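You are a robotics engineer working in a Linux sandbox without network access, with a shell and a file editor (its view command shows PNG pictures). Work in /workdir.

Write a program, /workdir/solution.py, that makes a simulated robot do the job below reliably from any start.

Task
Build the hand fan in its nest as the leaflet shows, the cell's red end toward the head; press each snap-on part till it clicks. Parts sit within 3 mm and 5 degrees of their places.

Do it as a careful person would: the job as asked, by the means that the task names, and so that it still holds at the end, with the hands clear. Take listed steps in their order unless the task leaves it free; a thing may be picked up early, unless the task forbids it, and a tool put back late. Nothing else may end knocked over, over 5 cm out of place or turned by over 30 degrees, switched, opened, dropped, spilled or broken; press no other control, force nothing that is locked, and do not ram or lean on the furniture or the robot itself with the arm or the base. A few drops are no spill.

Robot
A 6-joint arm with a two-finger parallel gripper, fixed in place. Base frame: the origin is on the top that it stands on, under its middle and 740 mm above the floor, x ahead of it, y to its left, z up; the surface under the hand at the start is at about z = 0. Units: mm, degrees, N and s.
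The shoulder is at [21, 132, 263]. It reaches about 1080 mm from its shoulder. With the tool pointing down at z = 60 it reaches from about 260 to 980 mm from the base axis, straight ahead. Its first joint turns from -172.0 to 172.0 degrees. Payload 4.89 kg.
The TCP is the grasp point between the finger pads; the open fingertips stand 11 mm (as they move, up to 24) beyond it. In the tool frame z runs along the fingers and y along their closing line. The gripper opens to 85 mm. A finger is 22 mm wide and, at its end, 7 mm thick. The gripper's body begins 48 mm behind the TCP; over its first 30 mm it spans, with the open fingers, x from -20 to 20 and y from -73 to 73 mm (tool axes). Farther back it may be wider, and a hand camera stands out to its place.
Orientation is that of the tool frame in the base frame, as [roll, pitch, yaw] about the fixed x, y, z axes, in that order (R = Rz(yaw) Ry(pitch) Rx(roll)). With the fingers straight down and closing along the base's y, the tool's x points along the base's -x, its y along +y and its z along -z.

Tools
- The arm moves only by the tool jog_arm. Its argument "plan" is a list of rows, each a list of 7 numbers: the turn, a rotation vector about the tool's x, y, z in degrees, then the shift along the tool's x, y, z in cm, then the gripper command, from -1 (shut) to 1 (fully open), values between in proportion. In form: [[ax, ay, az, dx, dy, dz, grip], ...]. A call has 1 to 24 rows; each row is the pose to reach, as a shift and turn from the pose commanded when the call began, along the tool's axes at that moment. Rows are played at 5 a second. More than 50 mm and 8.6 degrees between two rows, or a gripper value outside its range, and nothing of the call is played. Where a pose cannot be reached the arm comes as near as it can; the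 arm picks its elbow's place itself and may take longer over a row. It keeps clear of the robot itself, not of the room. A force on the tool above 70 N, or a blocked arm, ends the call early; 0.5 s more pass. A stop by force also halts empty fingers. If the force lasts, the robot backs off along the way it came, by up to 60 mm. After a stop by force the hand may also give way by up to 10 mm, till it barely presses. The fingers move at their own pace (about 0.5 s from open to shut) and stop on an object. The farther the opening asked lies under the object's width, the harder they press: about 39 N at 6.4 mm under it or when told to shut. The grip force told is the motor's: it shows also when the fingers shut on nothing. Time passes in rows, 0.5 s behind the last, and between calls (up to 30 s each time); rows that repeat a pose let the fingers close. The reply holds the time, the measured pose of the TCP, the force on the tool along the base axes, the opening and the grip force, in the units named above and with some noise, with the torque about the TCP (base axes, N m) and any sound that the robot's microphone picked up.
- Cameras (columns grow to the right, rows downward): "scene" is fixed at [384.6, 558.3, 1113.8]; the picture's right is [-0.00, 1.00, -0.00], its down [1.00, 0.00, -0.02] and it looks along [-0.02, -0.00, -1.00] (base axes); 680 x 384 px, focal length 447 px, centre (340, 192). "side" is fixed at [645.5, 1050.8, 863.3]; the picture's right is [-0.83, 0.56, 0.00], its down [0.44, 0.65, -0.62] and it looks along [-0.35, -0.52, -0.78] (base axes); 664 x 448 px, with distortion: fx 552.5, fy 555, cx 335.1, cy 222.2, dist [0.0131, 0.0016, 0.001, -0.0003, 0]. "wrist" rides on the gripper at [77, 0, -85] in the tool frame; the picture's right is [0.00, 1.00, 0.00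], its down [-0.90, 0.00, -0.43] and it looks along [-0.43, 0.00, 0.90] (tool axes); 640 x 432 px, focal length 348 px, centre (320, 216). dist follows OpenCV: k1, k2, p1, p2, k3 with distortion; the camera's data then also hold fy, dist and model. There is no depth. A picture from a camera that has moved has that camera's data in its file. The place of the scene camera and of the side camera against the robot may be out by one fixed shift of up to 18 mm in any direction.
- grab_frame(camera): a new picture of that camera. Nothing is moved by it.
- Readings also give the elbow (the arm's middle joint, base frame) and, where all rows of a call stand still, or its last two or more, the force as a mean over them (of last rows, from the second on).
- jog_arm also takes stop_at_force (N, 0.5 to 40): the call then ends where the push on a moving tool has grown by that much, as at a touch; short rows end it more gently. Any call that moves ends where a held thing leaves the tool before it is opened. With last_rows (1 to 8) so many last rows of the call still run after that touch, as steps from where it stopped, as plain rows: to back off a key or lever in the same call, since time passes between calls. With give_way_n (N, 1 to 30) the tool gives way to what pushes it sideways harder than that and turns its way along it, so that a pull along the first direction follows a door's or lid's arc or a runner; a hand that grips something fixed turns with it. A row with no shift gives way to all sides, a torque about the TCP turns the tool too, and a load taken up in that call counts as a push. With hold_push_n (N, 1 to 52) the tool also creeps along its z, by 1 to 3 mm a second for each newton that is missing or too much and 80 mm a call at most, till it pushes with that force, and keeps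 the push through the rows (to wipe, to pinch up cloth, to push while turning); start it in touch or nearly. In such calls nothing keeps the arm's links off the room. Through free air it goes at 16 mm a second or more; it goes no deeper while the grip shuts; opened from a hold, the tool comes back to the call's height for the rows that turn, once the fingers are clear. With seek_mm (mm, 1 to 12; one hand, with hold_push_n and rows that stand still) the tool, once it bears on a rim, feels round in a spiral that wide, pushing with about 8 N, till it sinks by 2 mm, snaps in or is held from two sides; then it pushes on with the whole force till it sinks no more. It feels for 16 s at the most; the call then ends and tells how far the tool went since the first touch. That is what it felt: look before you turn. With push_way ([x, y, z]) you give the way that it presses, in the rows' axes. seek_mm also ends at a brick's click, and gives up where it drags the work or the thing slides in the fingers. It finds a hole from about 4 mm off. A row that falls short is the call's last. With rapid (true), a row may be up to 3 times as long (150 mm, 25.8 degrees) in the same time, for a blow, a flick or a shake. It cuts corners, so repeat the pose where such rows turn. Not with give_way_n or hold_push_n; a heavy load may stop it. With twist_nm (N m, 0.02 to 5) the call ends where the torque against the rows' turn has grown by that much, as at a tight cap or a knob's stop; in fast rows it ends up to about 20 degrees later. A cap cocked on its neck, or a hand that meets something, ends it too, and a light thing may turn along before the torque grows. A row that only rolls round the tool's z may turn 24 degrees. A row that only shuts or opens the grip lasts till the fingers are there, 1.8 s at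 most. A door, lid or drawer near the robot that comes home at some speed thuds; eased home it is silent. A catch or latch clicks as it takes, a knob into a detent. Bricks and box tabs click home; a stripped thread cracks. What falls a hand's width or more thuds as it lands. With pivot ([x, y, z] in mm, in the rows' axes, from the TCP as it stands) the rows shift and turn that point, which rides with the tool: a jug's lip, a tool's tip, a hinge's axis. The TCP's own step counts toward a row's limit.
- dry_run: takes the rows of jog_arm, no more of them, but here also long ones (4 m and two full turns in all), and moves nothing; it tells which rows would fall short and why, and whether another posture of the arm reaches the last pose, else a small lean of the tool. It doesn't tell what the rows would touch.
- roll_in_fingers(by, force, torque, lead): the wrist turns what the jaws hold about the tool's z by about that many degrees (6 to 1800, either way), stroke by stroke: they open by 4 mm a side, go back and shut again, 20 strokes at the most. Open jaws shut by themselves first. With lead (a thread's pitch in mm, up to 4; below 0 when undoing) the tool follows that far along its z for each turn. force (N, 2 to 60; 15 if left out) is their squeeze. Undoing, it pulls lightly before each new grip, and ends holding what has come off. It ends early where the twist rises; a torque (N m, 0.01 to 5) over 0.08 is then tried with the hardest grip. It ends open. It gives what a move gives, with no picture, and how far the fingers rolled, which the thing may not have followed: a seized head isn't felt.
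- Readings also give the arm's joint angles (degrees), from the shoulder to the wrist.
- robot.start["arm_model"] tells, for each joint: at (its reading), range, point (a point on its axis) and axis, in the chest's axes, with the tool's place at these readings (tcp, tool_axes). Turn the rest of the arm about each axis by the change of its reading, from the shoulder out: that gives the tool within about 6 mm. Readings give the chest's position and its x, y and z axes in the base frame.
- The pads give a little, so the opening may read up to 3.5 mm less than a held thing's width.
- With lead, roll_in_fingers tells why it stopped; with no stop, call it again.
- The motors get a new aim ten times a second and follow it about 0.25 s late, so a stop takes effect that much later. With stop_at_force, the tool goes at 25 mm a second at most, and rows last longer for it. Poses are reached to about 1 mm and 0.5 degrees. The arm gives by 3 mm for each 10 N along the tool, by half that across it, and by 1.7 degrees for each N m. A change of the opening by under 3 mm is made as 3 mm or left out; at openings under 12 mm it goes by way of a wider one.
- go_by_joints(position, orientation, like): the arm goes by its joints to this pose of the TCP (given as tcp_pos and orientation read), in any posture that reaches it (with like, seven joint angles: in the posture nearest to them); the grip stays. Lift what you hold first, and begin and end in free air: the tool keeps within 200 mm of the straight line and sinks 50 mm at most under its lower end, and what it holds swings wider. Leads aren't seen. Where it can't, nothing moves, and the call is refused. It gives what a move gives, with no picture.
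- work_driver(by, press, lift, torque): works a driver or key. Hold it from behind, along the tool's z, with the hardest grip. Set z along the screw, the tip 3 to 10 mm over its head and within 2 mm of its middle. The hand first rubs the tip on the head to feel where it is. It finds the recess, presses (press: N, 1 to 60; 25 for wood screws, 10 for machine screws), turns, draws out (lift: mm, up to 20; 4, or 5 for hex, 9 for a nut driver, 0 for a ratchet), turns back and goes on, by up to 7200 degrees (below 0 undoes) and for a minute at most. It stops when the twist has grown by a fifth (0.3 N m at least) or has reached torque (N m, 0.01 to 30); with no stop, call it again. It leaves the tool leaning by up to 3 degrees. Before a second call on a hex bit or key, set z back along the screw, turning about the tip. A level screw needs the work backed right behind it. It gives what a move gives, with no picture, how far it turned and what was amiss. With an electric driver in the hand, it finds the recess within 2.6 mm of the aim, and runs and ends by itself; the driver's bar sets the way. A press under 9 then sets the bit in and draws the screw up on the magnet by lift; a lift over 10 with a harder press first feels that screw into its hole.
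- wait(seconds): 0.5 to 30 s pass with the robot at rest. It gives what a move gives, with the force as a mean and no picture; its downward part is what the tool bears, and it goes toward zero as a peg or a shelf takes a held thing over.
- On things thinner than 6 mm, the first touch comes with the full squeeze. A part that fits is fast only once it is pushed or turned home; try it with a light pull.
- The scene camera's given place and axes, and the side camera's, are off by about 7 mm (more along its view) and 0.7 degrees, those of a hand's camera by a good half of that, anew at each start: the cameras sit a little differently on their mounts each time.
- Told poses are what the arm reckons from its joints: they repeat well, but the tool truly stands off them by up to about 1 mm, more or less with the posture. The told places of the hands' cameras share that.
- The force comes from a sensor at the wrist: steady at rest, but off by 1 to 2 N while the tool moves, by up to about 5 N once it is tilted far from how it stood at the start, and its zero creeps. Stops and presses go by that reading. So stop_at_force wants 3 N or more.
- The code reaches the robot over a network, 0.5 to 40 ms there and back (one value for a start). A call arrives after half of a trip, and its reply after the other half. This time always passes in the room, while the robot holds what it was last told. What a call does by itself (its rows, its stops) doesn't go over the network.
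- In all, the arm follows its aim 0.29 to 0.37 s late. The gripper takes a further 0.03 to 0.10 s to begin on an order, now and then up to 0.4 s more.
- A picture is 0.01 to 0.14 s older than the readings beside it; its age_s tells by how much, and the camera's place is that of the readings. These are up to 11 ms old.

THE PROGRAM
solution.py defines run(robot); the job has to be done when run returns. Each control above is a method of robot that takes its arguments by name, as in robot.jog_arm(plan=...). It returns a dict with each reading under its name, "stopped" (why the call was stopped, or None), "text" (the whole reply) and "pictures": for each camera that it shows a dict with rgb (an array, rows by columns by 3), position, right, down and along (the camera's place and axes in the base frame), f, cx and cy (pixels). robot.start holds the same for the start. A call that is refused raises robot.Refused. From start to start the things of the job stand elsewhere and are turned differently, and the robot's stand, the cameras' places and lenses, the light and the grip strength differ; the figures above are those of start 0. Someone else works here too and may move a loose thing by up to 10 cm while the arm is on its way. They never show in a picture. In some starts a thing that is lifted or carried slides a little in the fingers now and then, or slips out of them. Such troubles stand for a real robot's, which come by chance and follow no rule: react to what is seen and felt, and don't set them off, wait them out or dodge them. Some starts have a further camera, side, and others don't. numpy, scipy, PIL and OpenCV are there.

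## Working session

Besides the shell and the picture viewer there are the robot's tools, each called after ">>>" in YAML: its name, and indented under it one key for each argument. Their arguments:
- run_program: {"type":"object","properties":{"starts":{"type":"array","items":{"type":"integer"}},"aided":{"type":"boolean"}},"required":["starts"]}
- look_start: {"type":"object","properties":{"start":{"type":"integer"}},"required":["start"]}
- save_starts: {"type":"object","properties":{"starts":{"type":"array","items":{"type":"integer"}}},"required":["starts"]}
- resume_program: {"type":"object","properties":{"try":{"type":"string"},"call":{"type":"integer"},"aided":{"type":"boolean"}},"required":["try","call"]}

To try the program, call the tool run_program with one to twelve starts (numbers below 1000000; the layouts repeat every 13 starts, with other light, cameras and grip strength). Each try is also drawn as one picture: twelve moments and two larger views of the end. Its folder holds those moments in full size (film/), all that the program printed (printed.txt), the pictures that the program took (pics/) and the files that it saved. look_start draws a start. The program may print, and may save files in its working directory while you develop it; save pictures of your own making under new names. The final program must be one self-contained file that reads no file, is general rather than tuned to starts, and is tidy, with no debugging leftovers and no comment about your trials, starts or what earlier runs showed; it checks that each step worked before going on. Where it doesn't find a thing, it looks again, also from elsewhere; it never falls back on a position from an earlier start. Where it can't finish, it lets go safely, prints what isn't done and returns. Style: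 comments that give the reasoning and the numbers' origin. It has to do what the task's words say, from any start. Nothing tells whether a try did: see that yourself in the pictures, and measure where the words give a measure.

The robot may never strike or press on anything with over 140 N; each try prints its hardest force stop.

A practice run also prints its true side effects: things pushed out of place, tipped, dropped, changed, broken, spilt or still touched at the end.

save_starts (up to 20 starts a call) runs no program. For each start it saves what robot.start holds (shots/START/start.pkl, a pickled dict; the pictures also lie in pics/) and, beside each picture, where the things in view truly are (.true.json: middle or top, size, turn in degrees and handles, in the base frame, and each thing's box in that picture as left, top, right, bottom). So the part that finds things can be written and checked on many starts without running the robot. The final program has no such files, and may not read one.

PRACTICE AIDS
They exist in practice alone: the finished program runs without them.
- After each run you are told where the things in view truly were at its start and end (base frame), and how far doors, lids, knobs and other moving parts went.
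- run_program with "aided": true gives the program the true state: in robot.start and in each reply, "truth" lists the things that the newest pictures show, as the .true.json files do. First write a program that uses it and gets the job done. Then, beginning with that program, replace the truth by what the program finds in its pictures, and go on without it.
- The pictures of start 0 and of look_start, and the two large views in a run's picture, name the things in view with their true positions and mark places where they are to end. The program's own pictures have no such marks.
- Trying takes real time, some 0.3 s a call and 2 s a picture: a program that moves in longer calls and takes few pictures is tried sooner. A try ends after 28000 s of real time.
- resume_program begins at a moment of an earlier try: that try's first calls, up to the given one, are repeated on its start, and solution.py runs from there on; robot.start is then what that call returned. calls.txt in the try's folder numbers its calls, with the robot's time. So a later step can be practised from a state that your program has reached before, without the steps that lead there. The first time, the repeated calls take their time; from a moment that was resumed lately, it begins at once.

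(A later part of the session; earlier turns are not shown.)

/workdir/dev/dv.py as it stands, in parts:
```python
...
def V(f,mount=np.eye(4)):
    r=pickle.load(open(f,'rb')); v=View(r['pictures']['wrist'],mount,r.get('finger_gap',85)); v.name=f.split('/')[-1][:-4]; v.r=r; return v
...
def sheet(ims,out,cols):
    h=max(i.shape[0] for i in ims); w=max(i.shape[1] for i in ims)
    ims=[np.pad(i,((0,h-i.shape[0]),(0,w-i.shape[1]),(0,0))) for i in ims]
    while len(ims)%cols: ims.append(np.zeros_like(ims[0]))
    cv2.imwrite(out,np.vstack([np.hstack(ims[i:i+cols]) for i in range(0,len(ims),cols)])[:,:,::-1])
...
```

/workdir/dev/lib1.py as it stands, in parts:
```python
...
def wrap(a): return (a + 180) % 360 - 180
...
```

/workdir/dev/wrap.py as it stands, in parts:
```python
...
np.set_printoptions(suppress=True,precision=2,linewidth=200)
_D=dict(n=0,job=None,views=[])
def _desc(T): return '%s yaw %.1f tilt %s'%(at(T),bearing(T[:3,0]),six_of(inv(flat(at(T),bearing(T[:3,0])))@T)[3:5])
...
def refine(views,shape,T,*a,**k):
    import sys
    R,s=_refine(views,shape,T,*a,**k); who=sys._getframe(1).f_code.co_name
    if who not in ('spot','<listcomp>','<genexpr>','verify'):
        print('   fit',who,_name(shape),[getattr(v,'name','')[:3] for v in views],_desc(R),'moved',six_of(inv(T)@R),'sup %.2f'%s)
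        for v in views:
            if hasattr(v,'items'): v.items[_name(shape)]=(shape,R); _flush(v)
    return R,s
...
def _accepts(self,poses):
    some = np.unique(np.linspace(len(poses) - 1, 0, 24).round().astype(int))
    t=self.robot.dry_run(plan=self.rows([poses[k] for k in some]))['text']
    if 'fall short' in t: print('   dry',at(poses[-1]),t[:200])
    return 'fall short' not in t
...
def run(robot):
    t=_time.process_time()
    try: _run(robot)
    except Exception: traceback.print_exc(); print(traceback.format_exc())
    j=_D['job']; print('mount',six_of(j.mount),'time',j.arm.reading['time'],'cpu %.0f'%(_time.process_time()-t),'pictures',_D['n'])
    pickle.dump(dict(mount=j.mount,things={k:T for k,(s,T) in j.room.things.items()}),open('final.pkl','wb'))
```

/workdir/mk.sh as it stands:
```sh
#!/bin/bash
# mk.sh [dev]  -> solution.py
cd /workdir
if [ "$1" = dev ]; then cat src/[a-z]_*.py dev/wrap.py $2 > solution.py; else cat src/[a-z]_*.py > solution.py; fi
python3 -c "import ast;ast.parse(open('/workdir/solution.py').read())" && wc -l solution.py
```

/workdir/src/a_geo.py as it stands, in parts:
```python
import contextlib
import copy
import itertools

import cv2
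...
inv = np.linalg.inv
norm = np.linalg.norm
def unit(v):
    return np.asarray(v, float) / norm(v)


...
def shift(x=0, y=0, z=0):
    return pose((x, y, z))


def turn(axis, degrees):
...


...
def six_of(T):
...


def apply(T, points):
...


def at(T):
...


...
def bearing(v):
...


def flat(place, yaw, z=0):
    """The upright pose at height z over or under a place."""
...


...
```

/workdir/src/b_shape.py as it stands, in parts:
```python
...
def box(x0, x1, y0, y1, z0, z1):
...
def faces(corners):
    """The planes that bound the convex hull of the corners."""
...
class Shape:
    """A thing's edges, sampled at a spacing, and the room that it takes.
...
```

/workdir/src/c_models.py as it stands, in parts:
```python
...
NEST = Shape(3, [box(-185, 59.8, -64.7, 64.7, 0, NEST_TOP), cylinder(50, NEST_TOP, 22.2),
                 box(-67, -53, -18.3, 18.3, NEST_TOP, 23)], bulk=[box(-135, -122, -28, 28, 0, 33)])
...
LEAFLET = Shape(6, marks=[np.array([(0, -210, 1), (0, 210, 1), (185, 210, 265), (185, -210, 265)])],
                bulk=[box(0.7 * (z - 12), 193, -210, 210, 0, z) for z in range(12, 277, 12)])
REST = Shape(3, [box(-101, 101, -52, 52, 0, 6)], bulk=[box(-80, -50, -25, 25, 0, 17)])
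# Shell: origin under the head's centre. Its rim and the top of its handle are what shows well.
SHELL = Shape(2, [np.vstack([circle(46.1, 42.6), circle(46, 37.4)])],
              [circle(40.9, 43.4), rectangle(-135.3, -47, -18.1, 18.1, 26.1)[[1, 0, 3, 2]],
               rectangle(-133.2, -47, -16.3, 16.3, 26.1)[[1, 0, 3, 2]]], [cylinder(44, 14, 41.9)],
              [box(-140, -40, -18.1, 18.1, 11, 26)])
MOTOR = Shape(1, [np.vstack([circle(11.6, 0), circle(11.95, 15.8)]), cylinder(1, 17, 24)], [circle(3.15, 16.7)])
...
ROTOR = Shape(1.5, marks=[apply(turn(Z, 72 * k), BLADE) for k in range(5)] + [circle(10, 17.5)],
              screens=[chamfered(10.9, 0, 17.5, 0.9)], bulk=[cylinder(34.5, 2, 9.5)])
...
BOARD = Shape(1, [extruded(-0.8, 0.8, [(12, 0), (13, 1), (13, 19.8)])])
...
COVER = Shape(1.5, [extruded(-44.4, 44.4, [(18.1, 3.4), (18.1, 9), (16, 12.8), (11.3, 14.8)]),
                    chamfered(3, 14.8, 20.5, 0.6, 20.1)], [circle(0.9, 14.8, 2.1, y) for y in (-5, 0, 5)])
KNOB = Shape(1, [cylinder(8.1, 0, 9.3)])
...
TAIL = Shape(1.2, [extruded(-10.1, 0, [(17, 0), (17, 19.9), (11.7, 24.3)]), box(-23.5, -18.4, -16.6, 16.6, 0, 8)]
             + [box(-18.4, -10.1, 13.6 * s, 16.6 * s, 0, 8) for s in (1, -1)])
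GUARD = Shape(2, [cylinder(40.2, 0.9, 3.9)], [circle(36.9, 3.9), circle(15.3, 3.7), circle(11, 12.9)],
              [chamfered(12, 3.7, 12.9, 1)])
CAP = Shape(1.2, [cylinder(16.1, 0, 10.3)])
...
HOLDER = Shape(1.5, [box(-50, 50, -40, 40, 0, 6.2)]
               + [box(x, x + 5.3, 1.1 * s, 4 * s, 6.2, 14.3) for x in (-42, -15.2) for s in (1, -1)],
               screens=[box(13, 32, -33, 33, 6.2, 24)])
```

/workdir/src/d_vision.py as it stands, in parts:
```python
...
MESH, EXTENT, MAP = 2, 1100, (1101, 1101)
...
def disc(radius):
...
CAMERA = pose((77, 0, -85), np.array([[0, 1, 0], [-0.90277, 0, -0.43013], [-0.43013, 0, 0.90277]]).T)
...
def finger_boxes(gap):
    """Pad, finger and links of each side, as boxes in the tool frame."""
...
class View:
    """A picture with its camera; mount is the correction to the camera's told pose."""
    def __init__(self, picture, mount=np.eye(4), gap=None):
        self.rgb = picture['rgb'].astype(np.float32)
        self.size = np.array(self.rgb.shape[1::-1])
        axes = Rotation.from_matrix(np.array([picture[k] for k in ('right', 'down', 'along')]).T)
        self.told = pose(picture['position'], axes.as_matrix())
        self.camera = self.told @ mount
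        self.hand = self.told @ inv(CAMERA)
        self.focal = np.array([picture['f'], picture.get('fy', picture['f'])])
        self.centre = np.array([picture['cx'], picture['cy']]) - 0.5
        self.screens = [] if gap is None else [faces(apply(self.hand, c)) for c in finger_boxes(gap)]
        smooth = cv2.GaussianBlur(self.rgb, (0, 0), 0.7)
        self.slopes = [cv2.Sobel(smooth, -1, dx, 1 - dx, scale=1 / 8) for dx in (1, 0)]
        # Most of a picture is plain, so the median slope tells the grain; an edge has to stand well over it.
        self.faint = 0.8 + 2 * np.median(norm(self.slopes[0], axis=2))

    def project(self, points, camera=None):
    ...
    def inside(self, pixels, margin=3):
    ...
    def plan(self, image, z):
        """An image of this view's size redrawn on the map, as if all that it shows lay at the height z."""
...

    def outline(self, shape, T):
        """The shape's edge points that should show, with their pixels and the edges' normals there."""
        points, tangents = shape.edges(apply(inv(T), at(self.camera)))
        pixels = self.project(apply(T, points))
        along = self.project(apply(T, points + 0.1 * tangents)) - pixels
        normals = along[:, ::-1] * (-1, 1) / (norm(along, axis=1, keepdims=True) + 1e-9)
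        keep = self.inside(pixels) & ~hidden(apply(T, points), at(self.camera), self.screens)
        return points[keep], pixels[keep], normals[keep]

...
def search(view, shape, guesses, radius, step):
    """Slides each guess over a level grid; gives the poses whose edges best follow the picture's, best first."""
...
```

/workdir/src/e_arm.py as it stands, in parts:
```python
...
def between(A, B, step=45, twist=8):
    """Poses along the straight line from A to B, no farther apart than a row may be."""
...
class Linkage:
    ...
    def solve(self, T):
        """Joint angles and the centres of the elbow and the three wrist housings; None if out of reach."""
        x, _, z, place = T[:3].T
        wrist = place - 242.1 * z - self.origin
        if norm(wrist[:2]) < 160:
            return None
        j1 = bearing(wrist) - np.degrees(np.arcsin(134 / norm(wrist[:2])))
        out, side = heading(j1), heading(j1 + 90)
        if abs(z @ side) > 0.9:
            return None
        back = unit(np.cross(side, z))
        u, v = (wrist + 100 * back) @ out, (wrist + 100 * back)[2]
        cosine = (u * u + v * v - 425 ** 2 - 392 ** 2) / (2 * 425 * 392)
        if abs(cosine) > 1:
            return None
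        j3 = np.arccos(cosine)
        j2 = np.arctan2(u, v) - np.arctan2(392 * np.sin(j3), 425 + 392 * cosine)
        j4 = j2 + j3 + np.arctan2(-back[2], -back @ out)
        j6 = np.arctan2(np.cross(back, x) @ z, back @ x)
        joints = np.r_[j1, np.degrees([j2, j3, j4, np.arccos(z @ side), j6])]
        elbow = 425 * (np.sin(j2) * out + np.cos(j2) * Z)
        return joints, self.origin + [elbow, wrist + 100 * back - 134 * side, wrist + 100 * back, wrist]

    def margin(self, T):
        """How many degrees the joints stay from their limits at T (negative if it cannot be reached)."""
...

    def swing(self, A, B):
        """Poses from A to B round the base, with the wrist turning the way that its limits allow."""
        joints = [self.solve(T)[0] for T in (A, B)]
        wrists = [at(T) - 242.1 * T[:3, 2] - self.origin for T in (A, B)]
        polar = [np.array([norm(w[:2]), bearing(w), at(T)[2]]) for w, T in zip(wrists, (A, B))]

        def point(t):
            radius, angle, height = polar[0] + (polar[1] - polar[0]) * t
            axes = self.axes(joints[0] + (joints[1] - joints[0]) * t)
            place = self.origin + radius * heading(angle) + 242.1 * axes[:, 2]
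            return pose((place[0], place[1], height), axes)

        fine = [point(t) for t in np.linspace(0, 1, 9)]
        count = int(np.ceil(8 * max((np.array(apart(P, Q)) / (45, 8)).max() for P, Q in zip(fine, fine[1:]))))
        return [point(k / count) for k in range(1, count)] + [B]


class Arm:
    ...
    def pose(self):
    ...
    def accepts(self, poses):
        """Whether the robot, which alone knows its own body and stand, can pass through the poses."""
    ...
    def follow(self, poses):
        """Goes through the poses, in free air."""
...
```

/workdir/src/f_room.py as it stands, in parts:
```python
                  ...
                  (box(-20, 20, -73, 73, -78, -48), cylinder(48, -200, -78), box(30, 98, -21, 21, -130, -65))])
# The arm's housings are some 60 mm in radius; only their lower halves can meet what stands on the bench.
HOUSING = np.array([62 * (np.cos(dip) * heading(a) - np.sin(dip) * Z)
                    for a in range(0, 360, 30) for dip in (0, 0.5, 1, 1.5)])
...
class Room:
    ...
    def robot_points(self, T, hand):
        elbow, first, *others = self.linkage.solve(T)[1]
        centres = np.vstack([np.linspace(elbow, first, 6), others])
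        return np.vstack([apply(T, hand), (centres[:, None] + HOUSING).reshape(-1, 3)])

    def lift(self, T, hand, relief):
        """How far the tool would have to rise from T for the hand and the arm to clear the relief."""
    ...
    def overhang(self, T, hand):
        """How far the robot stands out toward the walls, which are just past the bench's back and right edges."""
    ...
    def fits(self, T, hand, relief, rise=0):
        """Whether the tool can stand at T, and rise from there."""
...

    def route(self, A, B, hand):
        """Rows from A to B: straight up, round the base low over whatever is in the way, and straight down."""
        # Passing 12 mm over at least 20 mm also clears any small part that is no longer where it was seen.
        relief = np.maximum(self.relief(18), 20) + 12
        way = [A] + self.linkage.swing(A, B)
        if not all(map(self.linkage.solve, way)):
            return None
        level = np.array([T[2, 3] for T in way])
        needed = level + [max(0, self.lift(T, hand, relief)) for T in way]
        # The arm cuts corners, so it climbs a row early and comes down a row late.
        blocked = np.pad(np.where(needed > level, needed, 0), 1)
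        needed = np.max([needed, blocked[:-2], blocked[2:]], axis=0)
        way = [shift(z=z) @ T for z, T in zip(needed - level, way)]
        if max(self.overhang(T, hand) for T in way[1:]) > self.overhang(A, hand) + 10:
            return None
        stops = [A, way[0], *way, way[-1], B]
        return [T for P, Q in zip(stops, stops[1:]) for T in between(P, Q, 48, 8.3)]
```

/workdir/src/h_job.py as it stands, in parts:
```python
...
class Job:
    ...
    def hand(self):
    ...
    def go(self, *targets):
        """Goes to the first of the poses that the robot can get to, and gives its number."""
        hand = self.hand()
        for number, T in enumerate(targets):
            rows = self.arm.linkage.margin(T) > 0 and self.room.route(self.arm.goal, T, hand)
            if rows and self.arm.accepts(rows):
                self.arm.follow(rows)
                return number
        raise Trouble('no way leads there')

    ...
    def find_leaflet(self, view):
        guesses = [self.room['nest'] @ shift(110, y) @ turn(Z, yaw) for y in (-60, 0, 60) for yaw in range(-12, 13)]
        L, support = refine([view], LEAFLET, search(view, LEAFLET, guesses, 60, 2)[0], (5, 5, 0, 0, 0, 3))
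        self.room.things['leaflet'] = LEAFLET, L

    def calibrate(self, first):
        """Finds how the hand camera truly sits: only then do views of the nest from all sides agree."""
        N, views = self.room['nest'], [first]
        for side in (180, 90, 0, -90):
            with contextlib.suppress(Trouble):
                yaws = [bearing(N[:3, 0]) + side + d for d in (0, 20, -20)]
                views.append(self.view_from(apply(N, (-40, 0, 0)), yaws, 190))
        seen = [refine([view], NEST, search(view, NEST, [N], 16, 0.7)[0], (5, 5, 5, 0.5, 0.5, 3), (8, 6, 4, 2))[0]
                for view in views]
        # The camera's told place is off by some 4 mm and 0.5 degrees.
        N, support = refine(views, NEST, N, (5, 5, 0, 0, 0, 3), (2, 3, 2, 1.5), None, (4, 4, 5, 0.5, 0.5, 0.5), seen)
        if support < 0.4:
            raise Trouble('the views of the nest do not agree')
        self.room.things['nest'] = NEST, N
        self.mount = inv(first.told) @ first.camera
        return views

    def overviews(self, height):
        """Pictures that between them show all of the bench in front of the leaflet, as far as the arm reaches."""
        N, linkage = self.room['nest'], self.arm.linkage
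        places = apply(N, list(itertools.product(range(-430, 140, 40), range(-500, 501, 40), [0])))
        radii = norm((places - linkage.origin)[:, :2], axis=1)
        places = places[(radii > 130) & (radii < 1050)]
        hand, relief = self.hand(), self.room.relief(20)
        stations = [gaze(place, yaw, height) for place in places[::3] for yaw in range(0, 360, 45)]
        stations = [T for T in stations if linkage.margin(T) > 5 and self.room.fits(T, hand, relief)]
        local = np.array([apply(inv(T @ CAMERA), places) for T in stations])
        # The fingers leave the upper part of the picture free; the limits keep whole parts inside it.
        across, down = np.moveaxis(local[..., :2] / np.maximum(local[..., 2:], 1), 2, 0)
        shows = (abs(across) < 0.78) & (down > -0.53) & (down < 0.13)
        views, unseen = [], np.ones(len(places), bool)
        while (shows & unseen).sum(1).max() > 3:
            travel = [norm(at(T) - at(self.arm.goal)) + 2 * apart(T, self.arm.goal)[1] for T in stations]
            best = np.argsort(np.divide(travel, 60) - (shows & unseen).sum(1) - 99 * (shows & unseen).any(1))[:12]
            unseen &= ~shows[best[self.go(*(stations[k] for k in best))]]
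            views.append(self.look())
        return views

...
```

View /workdir/dev/m1.png

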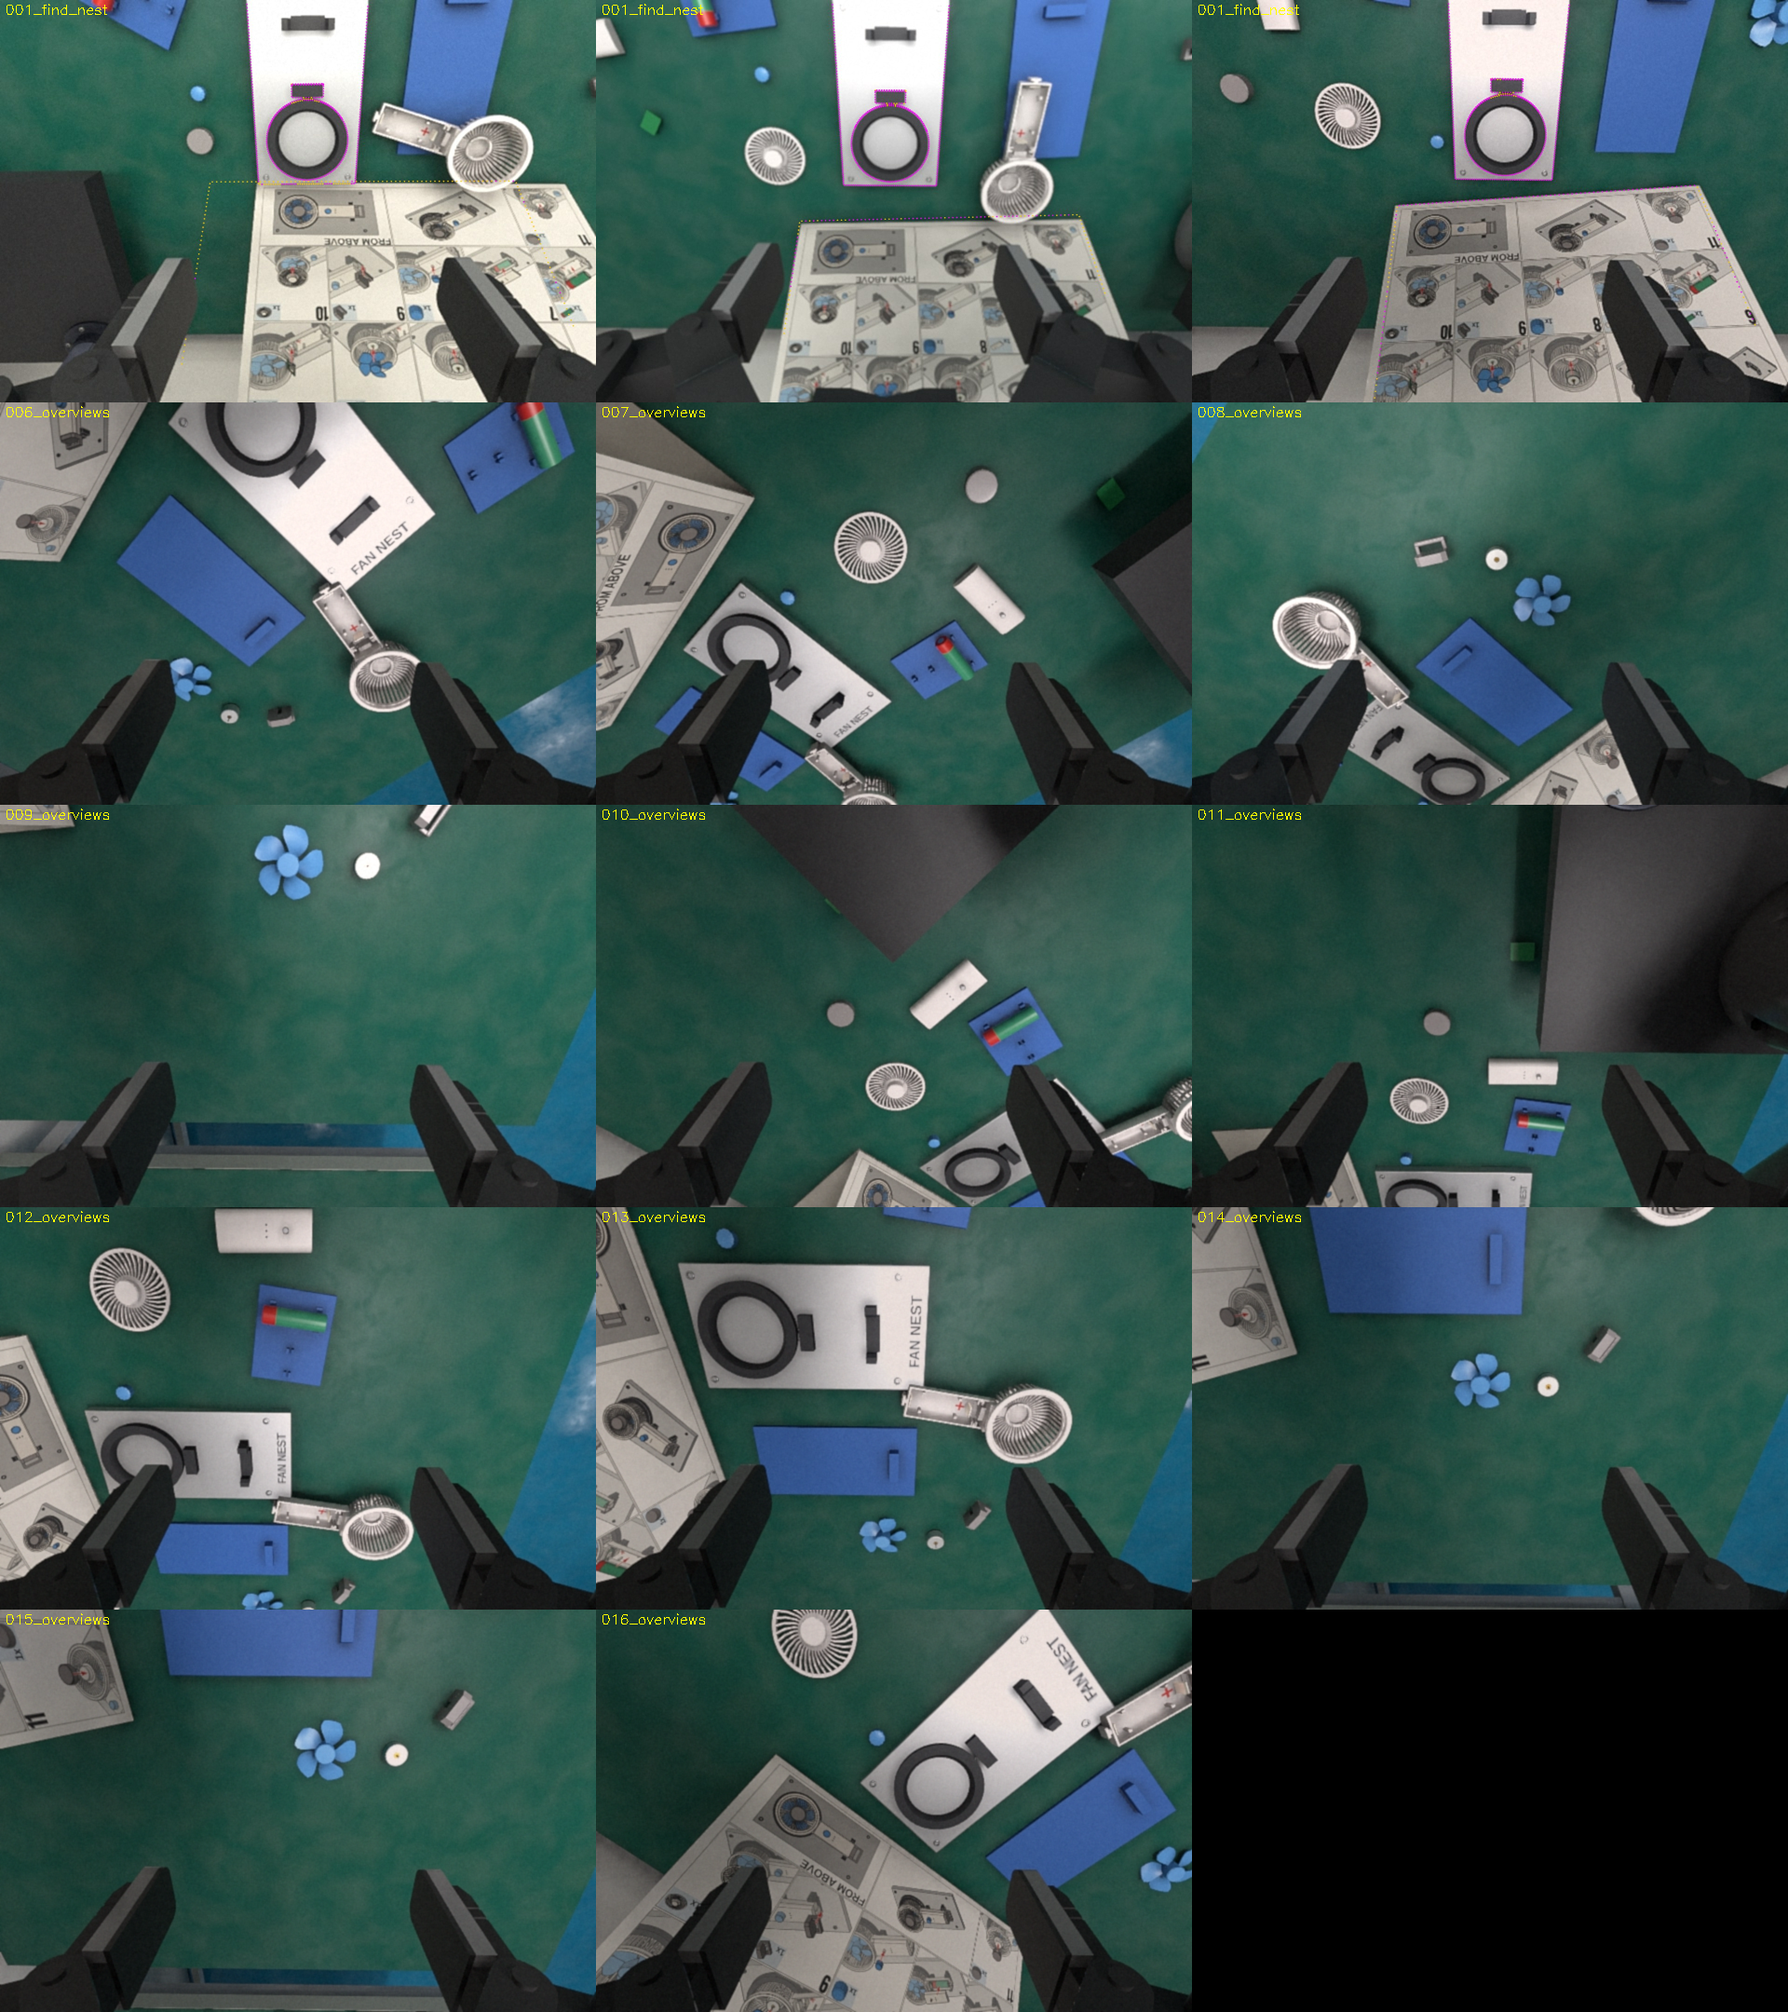

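```bash
cd /workdir; python3 - <<'E'
p='src/e_arm.py'; s=open(p).read()
s=s.replace('''"""Joint angles and the centres of the elbow and the three wrist housings; None if out of reach."""''','''"""Joint angles and the centres of the two elbow and three wrist housings; None if out of reach."""''')
s=s.replace("self.origin + [elbow, wrist + 100","self.origin + [elbow + 138 * side, elbow, wrist + 100")
s=s.replace('''    def swing(self, A, B):''','''    def at_ease(self, T):
        """T moved toward or away from the base to where the hand can turn and rise freely."""
        wrist = (at(T) - 242.1 * T[:3, 2] - self.origin) * (1, 1, 0)
        return pose(unit(wrist) * np.clip(norm(wrist), 420, 750) - wrist) @ T

    def swing(self, A, B):''')
open(p,'w').write(s)
p='src/f_room.py'; s=open(p).read()
s=s.replace('''        elbow, first, *others = self.linkage.solve(T)[1]
        centres = np.vstack([np.linspace(elbow, first, 6), others])
''','''        joints = self.linkage.solve(T)[1]
        centres = np.vstack([joints, np.linspace(joints[1], joints[2], 6)[1:-1]])
''')
s=s.replace('''# The arm's housings are some 60 mm in radius; only their lower halves can meet what stands on the bench.
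HOUSING = np.array([62 *''','''# The arm's housings reach some 65 mm from their centres; their upper halves can meet nothing that the lower miss.
HOUSING = np.array([65 *''')
a=s.index('    def route')
s=s[:a]+'''    def route(self, stops, hand):
        """Rows through the stops: straight up, round the base low over whatever is in the way, and straight down."""
        way = stops[:1] + [T for P, Q in zip(stops, stops[1:]) for T in self.linkage.swing(P, Q)]
        if not all(map(self.linkage.solve, way)):
            return None
        # Passing 12 mm over at least 20 mm also clears any small part that is no longer where it was seen.
        relief = np.maximum(self.relief(18), 20) + 12
        level = np.array([T[2, 3] for T in way])
        needed = level + [max(0, self.lift(T, hand, relief)) for T in way]
        # The arm cuts corners, so it climbs a row early, comes down a row late and pauses at both ends.
        blocked = np.pad(np.where(needed > level, needed, 0), 1)
        needed = np.max([needed, blocked[:-2], blocked[2:]], axis=0)
        way = [shift(z=z) @ T for z, T in zip(needed - level, way)]
        overhangs = [self.overhang(T, hand) for T in way]
        if max(overhangs) == np.inf or max(overhangs) > overhangs[0] + 10:
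            return None
        way = [stops[0], way[0], *way, way[-1], stops[-1]]
        return [T for P, Q in zip(way, way[1:]) for T in between(P, Q, 48, 8.3)]
'''
open(p,'w').write(s)
p='src/h_job.py'; s=open(p).read()
s=s.replace('''        hand = self.hand()
        for number, T in enumerate(targets):
            rows = self.arm.linkage.margin(T) > 0 and self.room.route(self.arm.goal, T, hand)
            if rows and self.arm.accepts(rows):
                self.arm.follow(rows)
                return number
''','''        hand, here, linkage = self.hand(), self.arm.goal, self.arm.linkage
        for number, T in enumerate(targets):
            for stops in ([here, T], [here, linkage.at_ease(here), linkage.at_ease(T), T]):
                rows = all(map(linkage.solve, stops)) and self.room.route(stops, hand)
                if rows and self.arm.accepts(rows):
                    self.arm.follow(rows)
                    return number
''')
s=s.replace('''for y in (-60, 0, 60) for yaw in range(-12, 13)]''','''for y in range(-210, 211, 70)
                   for yaw in range(-12, 13)]''').replace("guesses, 60, 2)","guesses, 70, 2)")
s=s.replace('''        seen = [refine([view], NEST, search(view, NEST, [N], 16, 0.7)[0], (5, 5, 5, 0.5, 0.5, 3), (8, 6, 4, 2))[0]
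                for view in views]
''','''        guesses = [shift(z=z) @ N for z in range(-18, 19, 3)]
        seen = [refine([view], NEST, search(view, NEST, guesses, 24, 1)[0], (5, 5, 5, 0.5, 0.5, 3), (5, 3, 2))[0]
                for view in views]
''').replace("(4, 4, 5, 0.5, 0.5, 0.5)","(4, 4, 7, 0.5, 0.5, 0.5)").replace("if support < 0.4:\n            raise","if support < 0.6:\n            raise")
s=s.replace('''        stations = [T for T in stations if linkage.margin(T) > 5 and self.room.fits(T, hand, relief)]
        local = np.array([apply(inv(T @ CAMERA), places) for T in stations])
        # The fingers leave the upper part of the picture free; the limits keep whole parts inside it.
        across, down = np.moveaxis(local[..., :2] / np.maximum(local[..., 2:], 1), 2, 0)
        shows = (abs(across) < 0.78) & (down > -0.53) & (down < 0.13)
''','''        stations = [T for T in stations if norm((at(T) - linkage.origin)[:2]) > 370 and linkage.margin(T) > 5
                    and self.room.fits(T, hand, relief)]
        # The fingers leave the picture free down to a little under its middle; a border keeps whole parts inside.
        lens = View(self.robot.start['pictures']['wrist'])
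        pixels = np.array([lens.project(places, T @ CAMERA) for T in stations])
        shows = lens.inside(pixels, 35) & (pixels[..., 1] < lens.centre[1] + 0.13 * lens.focal[1])
''')
s=s.replace("sum(1).max() > 3:","sum(1).max() > 4:")
open(p,'w').write(s)
p='dev/wrap.py'; s=open(p).read()
s=s.replace("_D=dict(","""import builtins
_LOG=open('log.txt','w')
def log(*a): builtins.print(*a,file=_LOG,flush=True)
def print(*a): builtins.print(*a); log('>>>',*a)
_D=dict(""").replace("print('   fit'","log('   fit'").replace("print('   dry'","log('   dry'").replace("traceback.print_exc(); print(traceback.format_exc())","log(traceback.format_exc()); print('CRASH',traceback.format_exc()[-200:])")
open(p,'w').write(s)
E
./mk.sh dev
cat > dev/data.py <<'E'
from dv import *
def load(d):
    fin=pickle.load(open(d+'/final.pkl','rb')); vs=[]; tr={}
    for f in sorted(glob.glob(d+'/0*.pkl')):
        v=V(f,fin['mount']); vs.append(v); t=v.r.get('truth') or []
        for x in (t['things'] if isinstance(t,dict) else t): tr.setdefault(x['name'].split()[-1],x)
    return vs,fin['things'],tr
E
cd dev; python3 - <<'E'
from data import *
print(sorted({round(pickle.load(open(f'../shots/{s}/start.pkl','rb'))['pictures']['wrist']['f']) for s in range(33)}), {pickle.load(open(f'../shots/{s}/start.pkl','rb'))['pictures']['wrist']['rgb'].shape for s in range(33)})
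for s in range(33):
    st=pickle.load(open(f'../shots/{s}/start.pkl','rb')); v=View(st['pictures']['wrist'])
    P=pose(st['tcp_pos'],Rotation.from_euler('xyz',st['orientation'],degrees=True).as_matrix()); e=six_of(inv(CAMERA)@inv(P)@v.told)
    if norm(e[:3])>1.5 or norm(e[3:])>.5 or abs(v.focal[0]-347.6)>1: print(s,v.focal,e,[k for k in st['pictures']['wrist']])
# colours
import collections
C=collections.defaultdict(list)
pts=dict(board=(0,0,6),cap=(0,0,10),motor=(7,0,16),knob=(0,0,9),rotor=(0,0,17),cover=(0,0,15),guard=(0,0,13),rest=(0,0,6),loop=(0,0,15))
for s in (14,16,17,19,20,21,23,24):
    vs,th,tr=load(f'../runs/028_start{s}')
    for v in vs:
        b=np.median(v.rgb[:250].reshape(-1,3),0)
        g=v.rgb[:250].reshape(-1,3); g=g[(g[:,1]>1.25*g[:,0])&(g[:,1]>g[:,2])]; b=np.median(g,0)
        C['bench'].append(np.r_[b,b])
        for n,p in pts.items():
            if n not in tr: continue
            q=np.array([*tr[n]['centre'][:2],0])+p; u=v.project(q)
            if v.inside(u,15) and u[1]<260: C[n].append(np.r_[cv2.getRectSubPix(v.rgb,(3,3),tuple(map(float,u))).mean((0,1)),b])
for n,c in C.items():
    c=np.array(c); l=np.log(c[:,:3]+5); lb=np.log(c[:,3:]+5); d=l-lb
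    f=lambda x: np.percentile(x,[0,10,50,90,100]).round(2)
    print(f'{n:6s}',len(c),'G',f(c[:,1]),'r-g',f(l[:,0]-l[:,1]),'b-g',f(l[:,2]-l[:,1]),'| rel G',f(d[:,1]),'r-g',f(d[:,0]-d[:,1]),'b-g',f(d[:,2]-d[:,1]))
E
```

```text
836 solution.py
[348] {(432, 640, 3)}
23 [347.6 347.6] [ 0.2  -2.01  0.26 -0.03 -0.08  0.01] ['position', 'right', 'down', 'along', 'f', 'cx', 'cy', 'age_s', 'rgb']
bench  115 G [ 32.   56.4  92.  114.2 145. ] r-g [-0.74 -0.7  -0.63 -0.55 -0.49] b-g [-0.26 -0.21 -0.17 -0.15 -0.12] | rel G [0. 0. 0. 0. 0.] r-g [0. 0. 0. 0. 0.] b-g [0. 0. 0. 0. 0.]
board  31 G [ 44.94 102.4  143.3  199.27 218.6 ] r-g [-1.29 -0.88 -0.61 -0.32  0.04] b-g [-0.62 -0.52 -0.39 -0.27  0.03] | rel G [-0.46  0.05  0.37  0.51  0.65] r-g [-0.69 -0.23 -0.01  0.3   0.63] b-g [-0.49 -0.35 -0.25 -0.12  0.18]
cap    30 G [121.31 133.31 175.08 213.12 237.21] r-g [0.01 0.04 0.05 0.08 0.09] b-g [-0.07 -0.06 -0.04 -0.01 -0.  ] | rel G [0.3  0.39 0.56 0.74 1.06] r-g [0.56 0.59 0.66 0.72 0.76] b-g [0.1  0.12 0.14 0.15 0.16]
motor  25 G [167.06 176.6  229.58 254.42 254.83] r-g [-0.04 -0.    0.01  0.03  0.05] b-g [-0.06 -0.06 -0.02 -0.    0.01] | rel G [0.52 0.59 0.8  0.91 0.95] r-g [0.52 0.54 0.63 0.7  0.74] b-g [0.11 0.12 0.14 0.19 0.2 ]
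knob   38 G [ 74.25 132.27 161.61 198.17 211.05] r-g [-0.47 -0.45 -0.42 -0.32 -0.22] b-g [0.13 0.19 0.28 0.3  0.31] | rel G [0.15 0.31 0.56 0.69 0.76] r-g [0.08 0.14 0.22 0.31 0.37] b-g [0.31 0.38 0.44 0.47 0.48]
cover  32 G [172.25 189.59 217.07 247.95 254.82] r-g [-0.03  0.    0.04  0.07  0.08] b-g [-0.08 -0.07 -0.03 -0.01  0.  ] | rel G [0.44 0.56 0.87 1.05 1.21] r-g [0.56 0.61 0.67 0.71 0.74] b-g [0.09 0.11 0.14 0.17 0.18]
rest   33 G [ 65.35  87.88 109.62 147.07 207.76] r-g [-0.46 -0.42 -0.37  0.05  0.08] b-g [-0.07 -0.03  0.44  0.48  0.5 ] | rel G [-0.32 -0.06  0.22  0.44  0.95] r-g [0.09 0.18 0.29 0.64 0.75] b-g [0.13 0.16 0.62 0.64 0.67]
guard  29 G [188.41 202.98 226.23 254.12 254.86] r-g [-0.04 -0.    0.04  0.07  0.08] b-g [-0.08 -0.07 -0.03  0.    0.02] | rel G [0.63 0.73 0.88 1.01 1.05] r-g [0.55 0.6  0.67 0.71 0.79] b-g [0.11 0.12 0.14 0.17 0.2 ]
loop   18 G [ 44.64  64.74  92.02 164.41 204.75] r-g [-0.14 -0.07  0.01  0.05  0.05] b-g [-0.12 -0.08 -0.05 -0.01  0.  ] | rel G [-0.83 -0.45 -0.16  0.57  0.58] r-g [0.48 0.52 0.64 0.73 0.75] b-g [0.08 0.09 0.12 0.15 0.15]
rotor  20 G [121.2  126.96 163.82 209.46 246.45] r-g [-0.5  -0.46 -0.43 -0.32 -0.26] b-g [0.03 0.18 0.27 0.3  0.3 ] | rel G [0.17 0.28 0.55 0.63 0.75] r-g [0.1  0.14 0.23 0.35 0.39] b-g [0.2  0.34 0.45 0.47 0.48]
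```

```bash
cd /workdir; python3 - <<'E'
p='src/d_vision.py'; s=open(p).read()
s=s.replace('''    def outline(self, shape, T):''','''    def silhouette(self, bodies):
        """Which pixels the convex bodies (corners in the base frame) take up."""
        mask = np.zeros(self.size[::-1], np.uint8)
        for body in bodies:
            ahead = body[apply(inv(self.camera), body)[:, 2] > 10]
            if len(ahead) > 2:
                cv2.fillConvexPoly(mask, cv2.convexHull(self.project(ahead).round().astype(np.int32)), 1)
        return cv2.dilate(mask, np.ones((5, 5))) > 0

    @functools.cached_property
    def colours(self):
        """For each pixel, from 0 to 1, how much it looks like each material; brightness does not count."""
        r, g, b = np.log(cv2.GaussianBlur(self.rgb, (0, 0), 0.8) + 5).transpose(2, 0, 1)

        def over(value, limit):
            return np.clip(0.5 + (value - limit) / 0.1, 0, 1)

        # As (r - g, b - g) the bench reads about (-0.6, -0.17), white and grey (0, 0), the blue things (-0.4, 0.3
        # or more) and the board (-0.6, -0.4). Glare draws each toward white, and colour casts reach 0.1.
        colours = dict(grey=over(r - g, -0.17) * over(g - r, -0.35) * over(g - b, -0.12), red=over(r - g, 0.45),
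                       blue=over(b - g, 0.08), green=over(g - b + 0.25 * (r - g), 0.13) * over(g - r, 0.17))
        return dict(colours, bench=1 - sum(colours.values()))

    @functools.cached_property
    def clarity(self):
        """How well each pixel shows the bench: best straight under the camera, not at all behind the fingers."""
        pixels = np.dstack(np.meshgrid(*map(np.arange, self.size)))
        rays = np.dstack([(pixels - self.centre) / self.focal, np.ones(self.size[::-1])])
        steepness = np.maximum(-rays @ self.camera[2, :3] / norm(rays, axis=2), 0)
        return steepness ** 8 * (steepness > 0.5) * ~self.silhouette(self.fingers)

    def outline(self, shape, T):''')
s=s.replace('''        self.screens = [] if gap is None else [faces(apply(self.hand, c)) for c in finger_boxes(gap)]
''','''        self.fingers = [] if gap is None else [apply(self.hand, corners) for corners in finger_boxes(gap)]
        self.screens = [faces(corners) for corners in self.fingers]
''')
open(p,'w').write(s)
p='src/a_geo.py'; s=open(p).read()
s=s.replace('import itertools\n','import functools\nimport itertools\n'); open(p,'w').write(s)
p='src/c_models.py'; s=open(p).read()
s=s.replace("REST = Shape(3, [box(-101, 101, -52, 52, 0, 6)], bulk=[box(-80, -50, -25, 25, 0, 17)])","REST = Shape(3, [box(-101, 101, -52, 52, 0, 6), box(-76, -64, -22, 22, 6, 16.5)])")
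s+='''

# ---------------------------------------------------------------- how the things lie about
LYING = shift(z=5.4) @ turn(Y, 4.5) @ turn(Z, 180) @ turn(Y, -90) @ shift(z=-10)
Look = collections.namedtuple('Look', 'shape colour height period lying')
LOOKS = dict(
    shell=Look(SHELL, 'grey', 35, 360, shift(z=5) @ turn(Y, -3)),
    rest=Look(REST, 'blue', 6, 360, shift()),
    holder=Look(HOLDER, 'blue', 6, 360, shift()),
    rotor=Look(ROTOR, 'blue', 7, 72, shift()),
    knob=Look(KNOB, 'blue', 6, 0, shift()),
    guard=Look(GUARD, 'grey', 4, 0, shift()),
    cover=Look(COVER, 'grey', 10, 360, shift()),
    cap=Look(CAP, 'grey', 6, 0, shift()),
    motor=Look(MOTOR, 'grey', 10, 0, shift()),
    tail=Look(TAIL, 'grey', 12, 360, shift()),
    board=Look(BOARD, 'green', 6, 360, LYING))
'''
open(p,'w').write(s)
p='src/a_geo.py'; s=open(p).read()
s=s.replace('import contextlib\n','import collections\nimport contextlib\n'); open(p,'w').write(s)
E
cat >> src/g_find.py <<'E'


def mosaic(views, colour, z, known):
    """A map of how much each place at the height z shows the colour, leaving out the known bodies."""
    total = sum(view.plan(view.clarity * view.colours[colour] * ~view.silhouette(known), z) for view in views)
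    return total / (sum(view.plan(view.clarity, z) for view in views) + 1e-4)


def candidates(patches, look):
    """Level poses at which the thing's footprint has the colour and the band around it has not, best first."""
    size = int(norm(look.shape.corners, axis=1).max() / MESH) + 8
    x, y, width, height = cv2.boundingRect(cv2.dilate((patches > 0.5).astype(np.uint8), np.ones((21, 21))))
    if not width:
        return []
    patches = patches[y:y + height, x:x + width]
    yaws, scores = range(0, look.period or 1, 12), []
    for yaw in yaws:
        footprint = np.zeros((2 * size + 1,) * 2, np.float32)
        for body in look.shape.bodies:
            corners = apply(turn(Z, yaw) @ look.lying, body)[:, :2] / MESH + size
            cv2.fillConvexPoly(footprint, cv2.convexHull(corners.round().astype(np.int32)), 1)
        band = cv2.dilate(footprint, disc(10)) - cv2.dilate(footprint, disc(2))
        scores.append(cv2.filter2D(patches, -1, footprint / footprint.sum() - band / band.sum(),
                                   borderType=cv2.BORDER_CONSTANT))
    best, which = np.max(scores, axis=0), np.argmax(scores, axis=0)
    peaks = np.argwhere((best == cv2.dilate(best, np.ones((17, 17)))) & (best > 0.25))
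    return [(best[tuple(peak)], flat(MESH * (peak[::-1] + (x, y)) - EXTENT, yaws[which[tuple(peak)]]))
            for peak in sorted(peaks, key=lambda peak: -best[tuple(peak)])]


def verify(views, look, F, radius=10):
    """Fits a thing that lies about at the level pose F, perhaps end for end, in the two views that show it best."""
    def quality(view):
        corners = view.project(apply(F @ look.lying, look.shape.corners))
        columns, rows = corners[view.inside(corners)].astype(int).T
        return (view.clarity[rows, columns] ** 0.3).sum() / norm(at(view.camera) - at(F))

    views = sorted(views, key=quality, reverse=True)[:2]
    views = [view for view in views if quality(view) >= 0.4 * quality(views[0])]
    freedom = (4, 4, 5, 2, 3, 4) if look.shape is SHELL else (4, 4, 0.2, 0, 0, 4 * bool(look.period))
    fits = []
    for end in (0, 180) if look.period == 360 else (0,):
        yaws = range(end - 12, end + 13, 3) if look.period else (0,)
        for T in search(views[0], look.shape, [F @ turn(Z, yaw) @ look.lying for yaw in yaws], radius, 0.8)[:1]:
            fits.append(refine(views, look.shape, T, freedom, (4, 3, 2, 1.5), T @ inv(look.lying)))
    return max(fits, key=lambda fit: fit[1], default=(F, 0))
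E
cat > dev/t20.py <<'E'
from data import *
import time,sys
TN=dict(tail='loop')
def truthT(n,t):
    c,y=t['centre'],t['yaw']
    if n=='shell': return flat(c,y+90)@shift(47.5)
    if n=='tail': return flat(c,y+90)@shift(11.7)
    if n=='board': return flat(c,y+270)
    if n=='holder': return flat(c,y)
    return flat(c,y+90)
for d in sys.argv[1:]:
    vs,th,tr=load(d); t0=time.time()
    known={'nest':(NEST,th['nest']),'leaflet':(LEAFLET,th['leaflet'])}; out=[]
    for n,look in LOOKS.items():
        bodies=[apply(T,b) for k,(s,T) in known.items() if k not in('rest','holder') or look.colour=='blue' for b in s.bodies]
        m=mosaic(vs,look.colour,look.height,bodies)
        R=[]
        for sc,F in candidates(m,look):
            p=apply(inv(th['nest']),at(F))
            if not(-480<p[0]<200 and abs(p[1])<620): continue
            T,s=verify(vs,look,F); R.append((sc,s,T))
            if len(R)==4: break
        R.sort(key=lambda r:-r[0]*r[1])
        if not R: out.append(f'{n}: NONE'); continue
        known[n]=(look.shape,R[0][2]); t=tr.get(TN.get(n,n))
        if t:
            e=inv(truthT(n,t))@R[0][2]@inv(look.lying); ya=bearing(e[:3,0]); err=norm(e[:2,3]); flag=' !!!' if err>3 or (look.period==360 and abs(ya)>4) else ''
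            out.append(f"{n} {R[0][0]:.2f}/{R[0][1]:.2f}"+(f" [{R[1][0]:.2f}/{R[1][1]:.2f}]" if len(R)>1 else '')+(f" e{err:.0f} y{ya:.0f}{flag}" if flag else ''))
        else: out.append(f'{n} notruth')
    print(d[-7:],'%.0fs'%(time.time()-t0),'; '.join(out),flush=True)
E
cd dev; (python3 t20.py ../runs/028_start{14,16,17,19} > /tmp/a.txt &  python3 t20.py ../runs/028_start{20,21,23,24} > /tmp/b.txt; wait); cat /tmp/a.txt /tmp/b.txt
```

```text
start14 11s shell 0.84/0.89 [0.48/0.19]; rest 0.68/0.64 [0.67/0.32] e1 y180 !!!; holder 0.81/0.85 [0.39/0.16]; rotor 0.81/0.92; knob 0.93/0.85 [0.27/0.17]; guard 0.99/0.74 [0.40/0.12]; cover 0.89/0.92 [0.44/0.31]; cap 0.95/0.78 [0.77/0.46]; motor 0.90/0.67 [0.67/0.44]; tail 0.91/0.61 [0.38/0.27]; board 0.93/0.99 [0.33/0.43]
start16 10s shell 0.65/0.76 [0.47/0.17]; rest 0.68/0.56 [0.44/0.42]; holder 0.80/0.81 [0.40/0.32]; rotor 0.80/0.34 [0.36/0.23]; knob 0.96/0.87 [0.79/0.45]; guard 0.97/0.81 [0.43/0.11]; cover 0.90/0.97 [0.42/0.42]; cap 0.94/0.82 [0.56/0.51]; motor 0.85/0.90 [0.44/0.40]; tail 0.42/0.48 [0.45/0.45] e280 y-11 !!!; board 0.89/0.96
start17 11s shell 0.79/0.74 [0.54/0.21]; rest 0.52/0.71 [0.46/0.21]; holder 0.83/0.75 [0.39/0.12]; rotor 0.81/0.88; knob 0.93/0.82; guard 0.99/0.86 [0.46/0.15]; cover 0.90/0.94 [0.53/0.32]; cap 0.97/0.86 [0.77/0.36]; motor 0.93/0.76 [0.70/0.26]; tail 0.85/0.65 [0.85/0.25]; board 0.89/0.99 [0.41/0.55]
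start19 10s shell 0.64/0.81 [0.46/0.20]; rest 0.97/0.76 [0.35/0.42]; holder 0.78/0.70 [0.40/0.13]; rotor 0.83/0.95; knob 0.95/0.92; guard 0.97/0.85 [0.55/0.17]; cover 0.95/0.94 [0.46/0.29]; cap 0.94/0.88 [0.75/0.39]; motor 0.88/0.65 [0.65/0.30]; tail 0.82/0.67 [0.80/0.33]; board 0.87/0.98
start20 10s shell 0.76/0.68 [0.43/0.23]; rest 0.97/0.85 [0.34/0.29]; holder 0.81/0.83 [0.39/0.16]; rotor 0.81/0.93; knob 0.92/0.78; guard 0.97/0.72 [0.35/0.21]; cover 0.90/0.90 [0.46/0.40]; cap 0.92/0.90 [0.71/0.35]; motor 0.84/0.69 [0.63/0.29]; tail 0.82/0.61 [0.74/0.31]; board 0.95/0.99 [0.29/0.55]
start21 10s shell 0.78/0.43 [0.49/0.17] e4 y12 !!!; rest 0.77/0.67 [0.77/0.67]; holder 0.85/0.82 [0.28/0.12]; rotor 0.58/0.93; knob 0.93/0.83; guard 0.98/0.76 [0.50/0.26]; cover 0.96/0.81 [0.42/0.40]; cap 0.95/0.85 [0.78/0.38]; motor 0.90/0.66 [0.70/0.21]; tail 0.78/0.68 [0.50/0.40]; board 0.89/0.99
start23 10s shell 0.76/0.65 [0.48/0.19] e5 y1 !!!; rest 0.58/0.60 [0.35/0.29]; holder 0.76/0.77 [0.57/0.27]; rotor 0.81/0.91; knob 0.93/0.64; guard 0.97/0.70 [0.49/0.07]; cover 0.87/0.88 [0.37/0.35]; cap 0.93/0.99 [0.65/0.37]; motor 0.85/0.71 [0.59/0.32]; tail 0.80/0.60 [0.71/0.41]; board 0.80/0.96
start24 10s shell 0.67/0.57 [0.38/0.25]; rest 0.81/0.57 [0.43/0.16]; holder 0.77/0.66 [0.57/0.22]; rotor 0.82/0.94; knob 0.93/0.82 [0.29/0.89]; guard 0.97/0.74 [0.43/0.13]; cover 0.90/0.68 [0.44/0.27]; cap 0.91/0.58 [0.59/0.45]; motor 0.86/0.64 [0.63/0.28]; tail 0.82/0.62 [0.53/0.09]; board 0.50/0.57
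```

```bash
cd /workdir/dev; python3 - <<'E'
from data import *
vs,th,tr=load('../runs/028_start16')
ims=[]
for n,sh in (('rotor',ROTOR),('loop',TAIL)):
    c=np.array(tr[n]['centre'])
    for v in vs:
        u=v.project(c)
        if v.inside(u,-10):
            im=cv2.resize(cv2.getRectSubPix(v.rgb,(150,150),tuple(map(float,u))),None,fx=2,fy=2).astype(np.uint8); cv2.putText(im,v.name+n,(5,15),0,.5,(255,255,0)); ims.append(im)
m=mosaic(vs,'bench',0,[]); g=mosaic(vs,'grey',10,[]);
for a in (m,g): ims.append(np.dstack([cv2.resize((np.clip(a[100:700,400:1000],0,1)*255).astype(np.uint8),(300,300))]*3))
sheet(ims,'m1.png',6)
E
```

```text
(no output)
```

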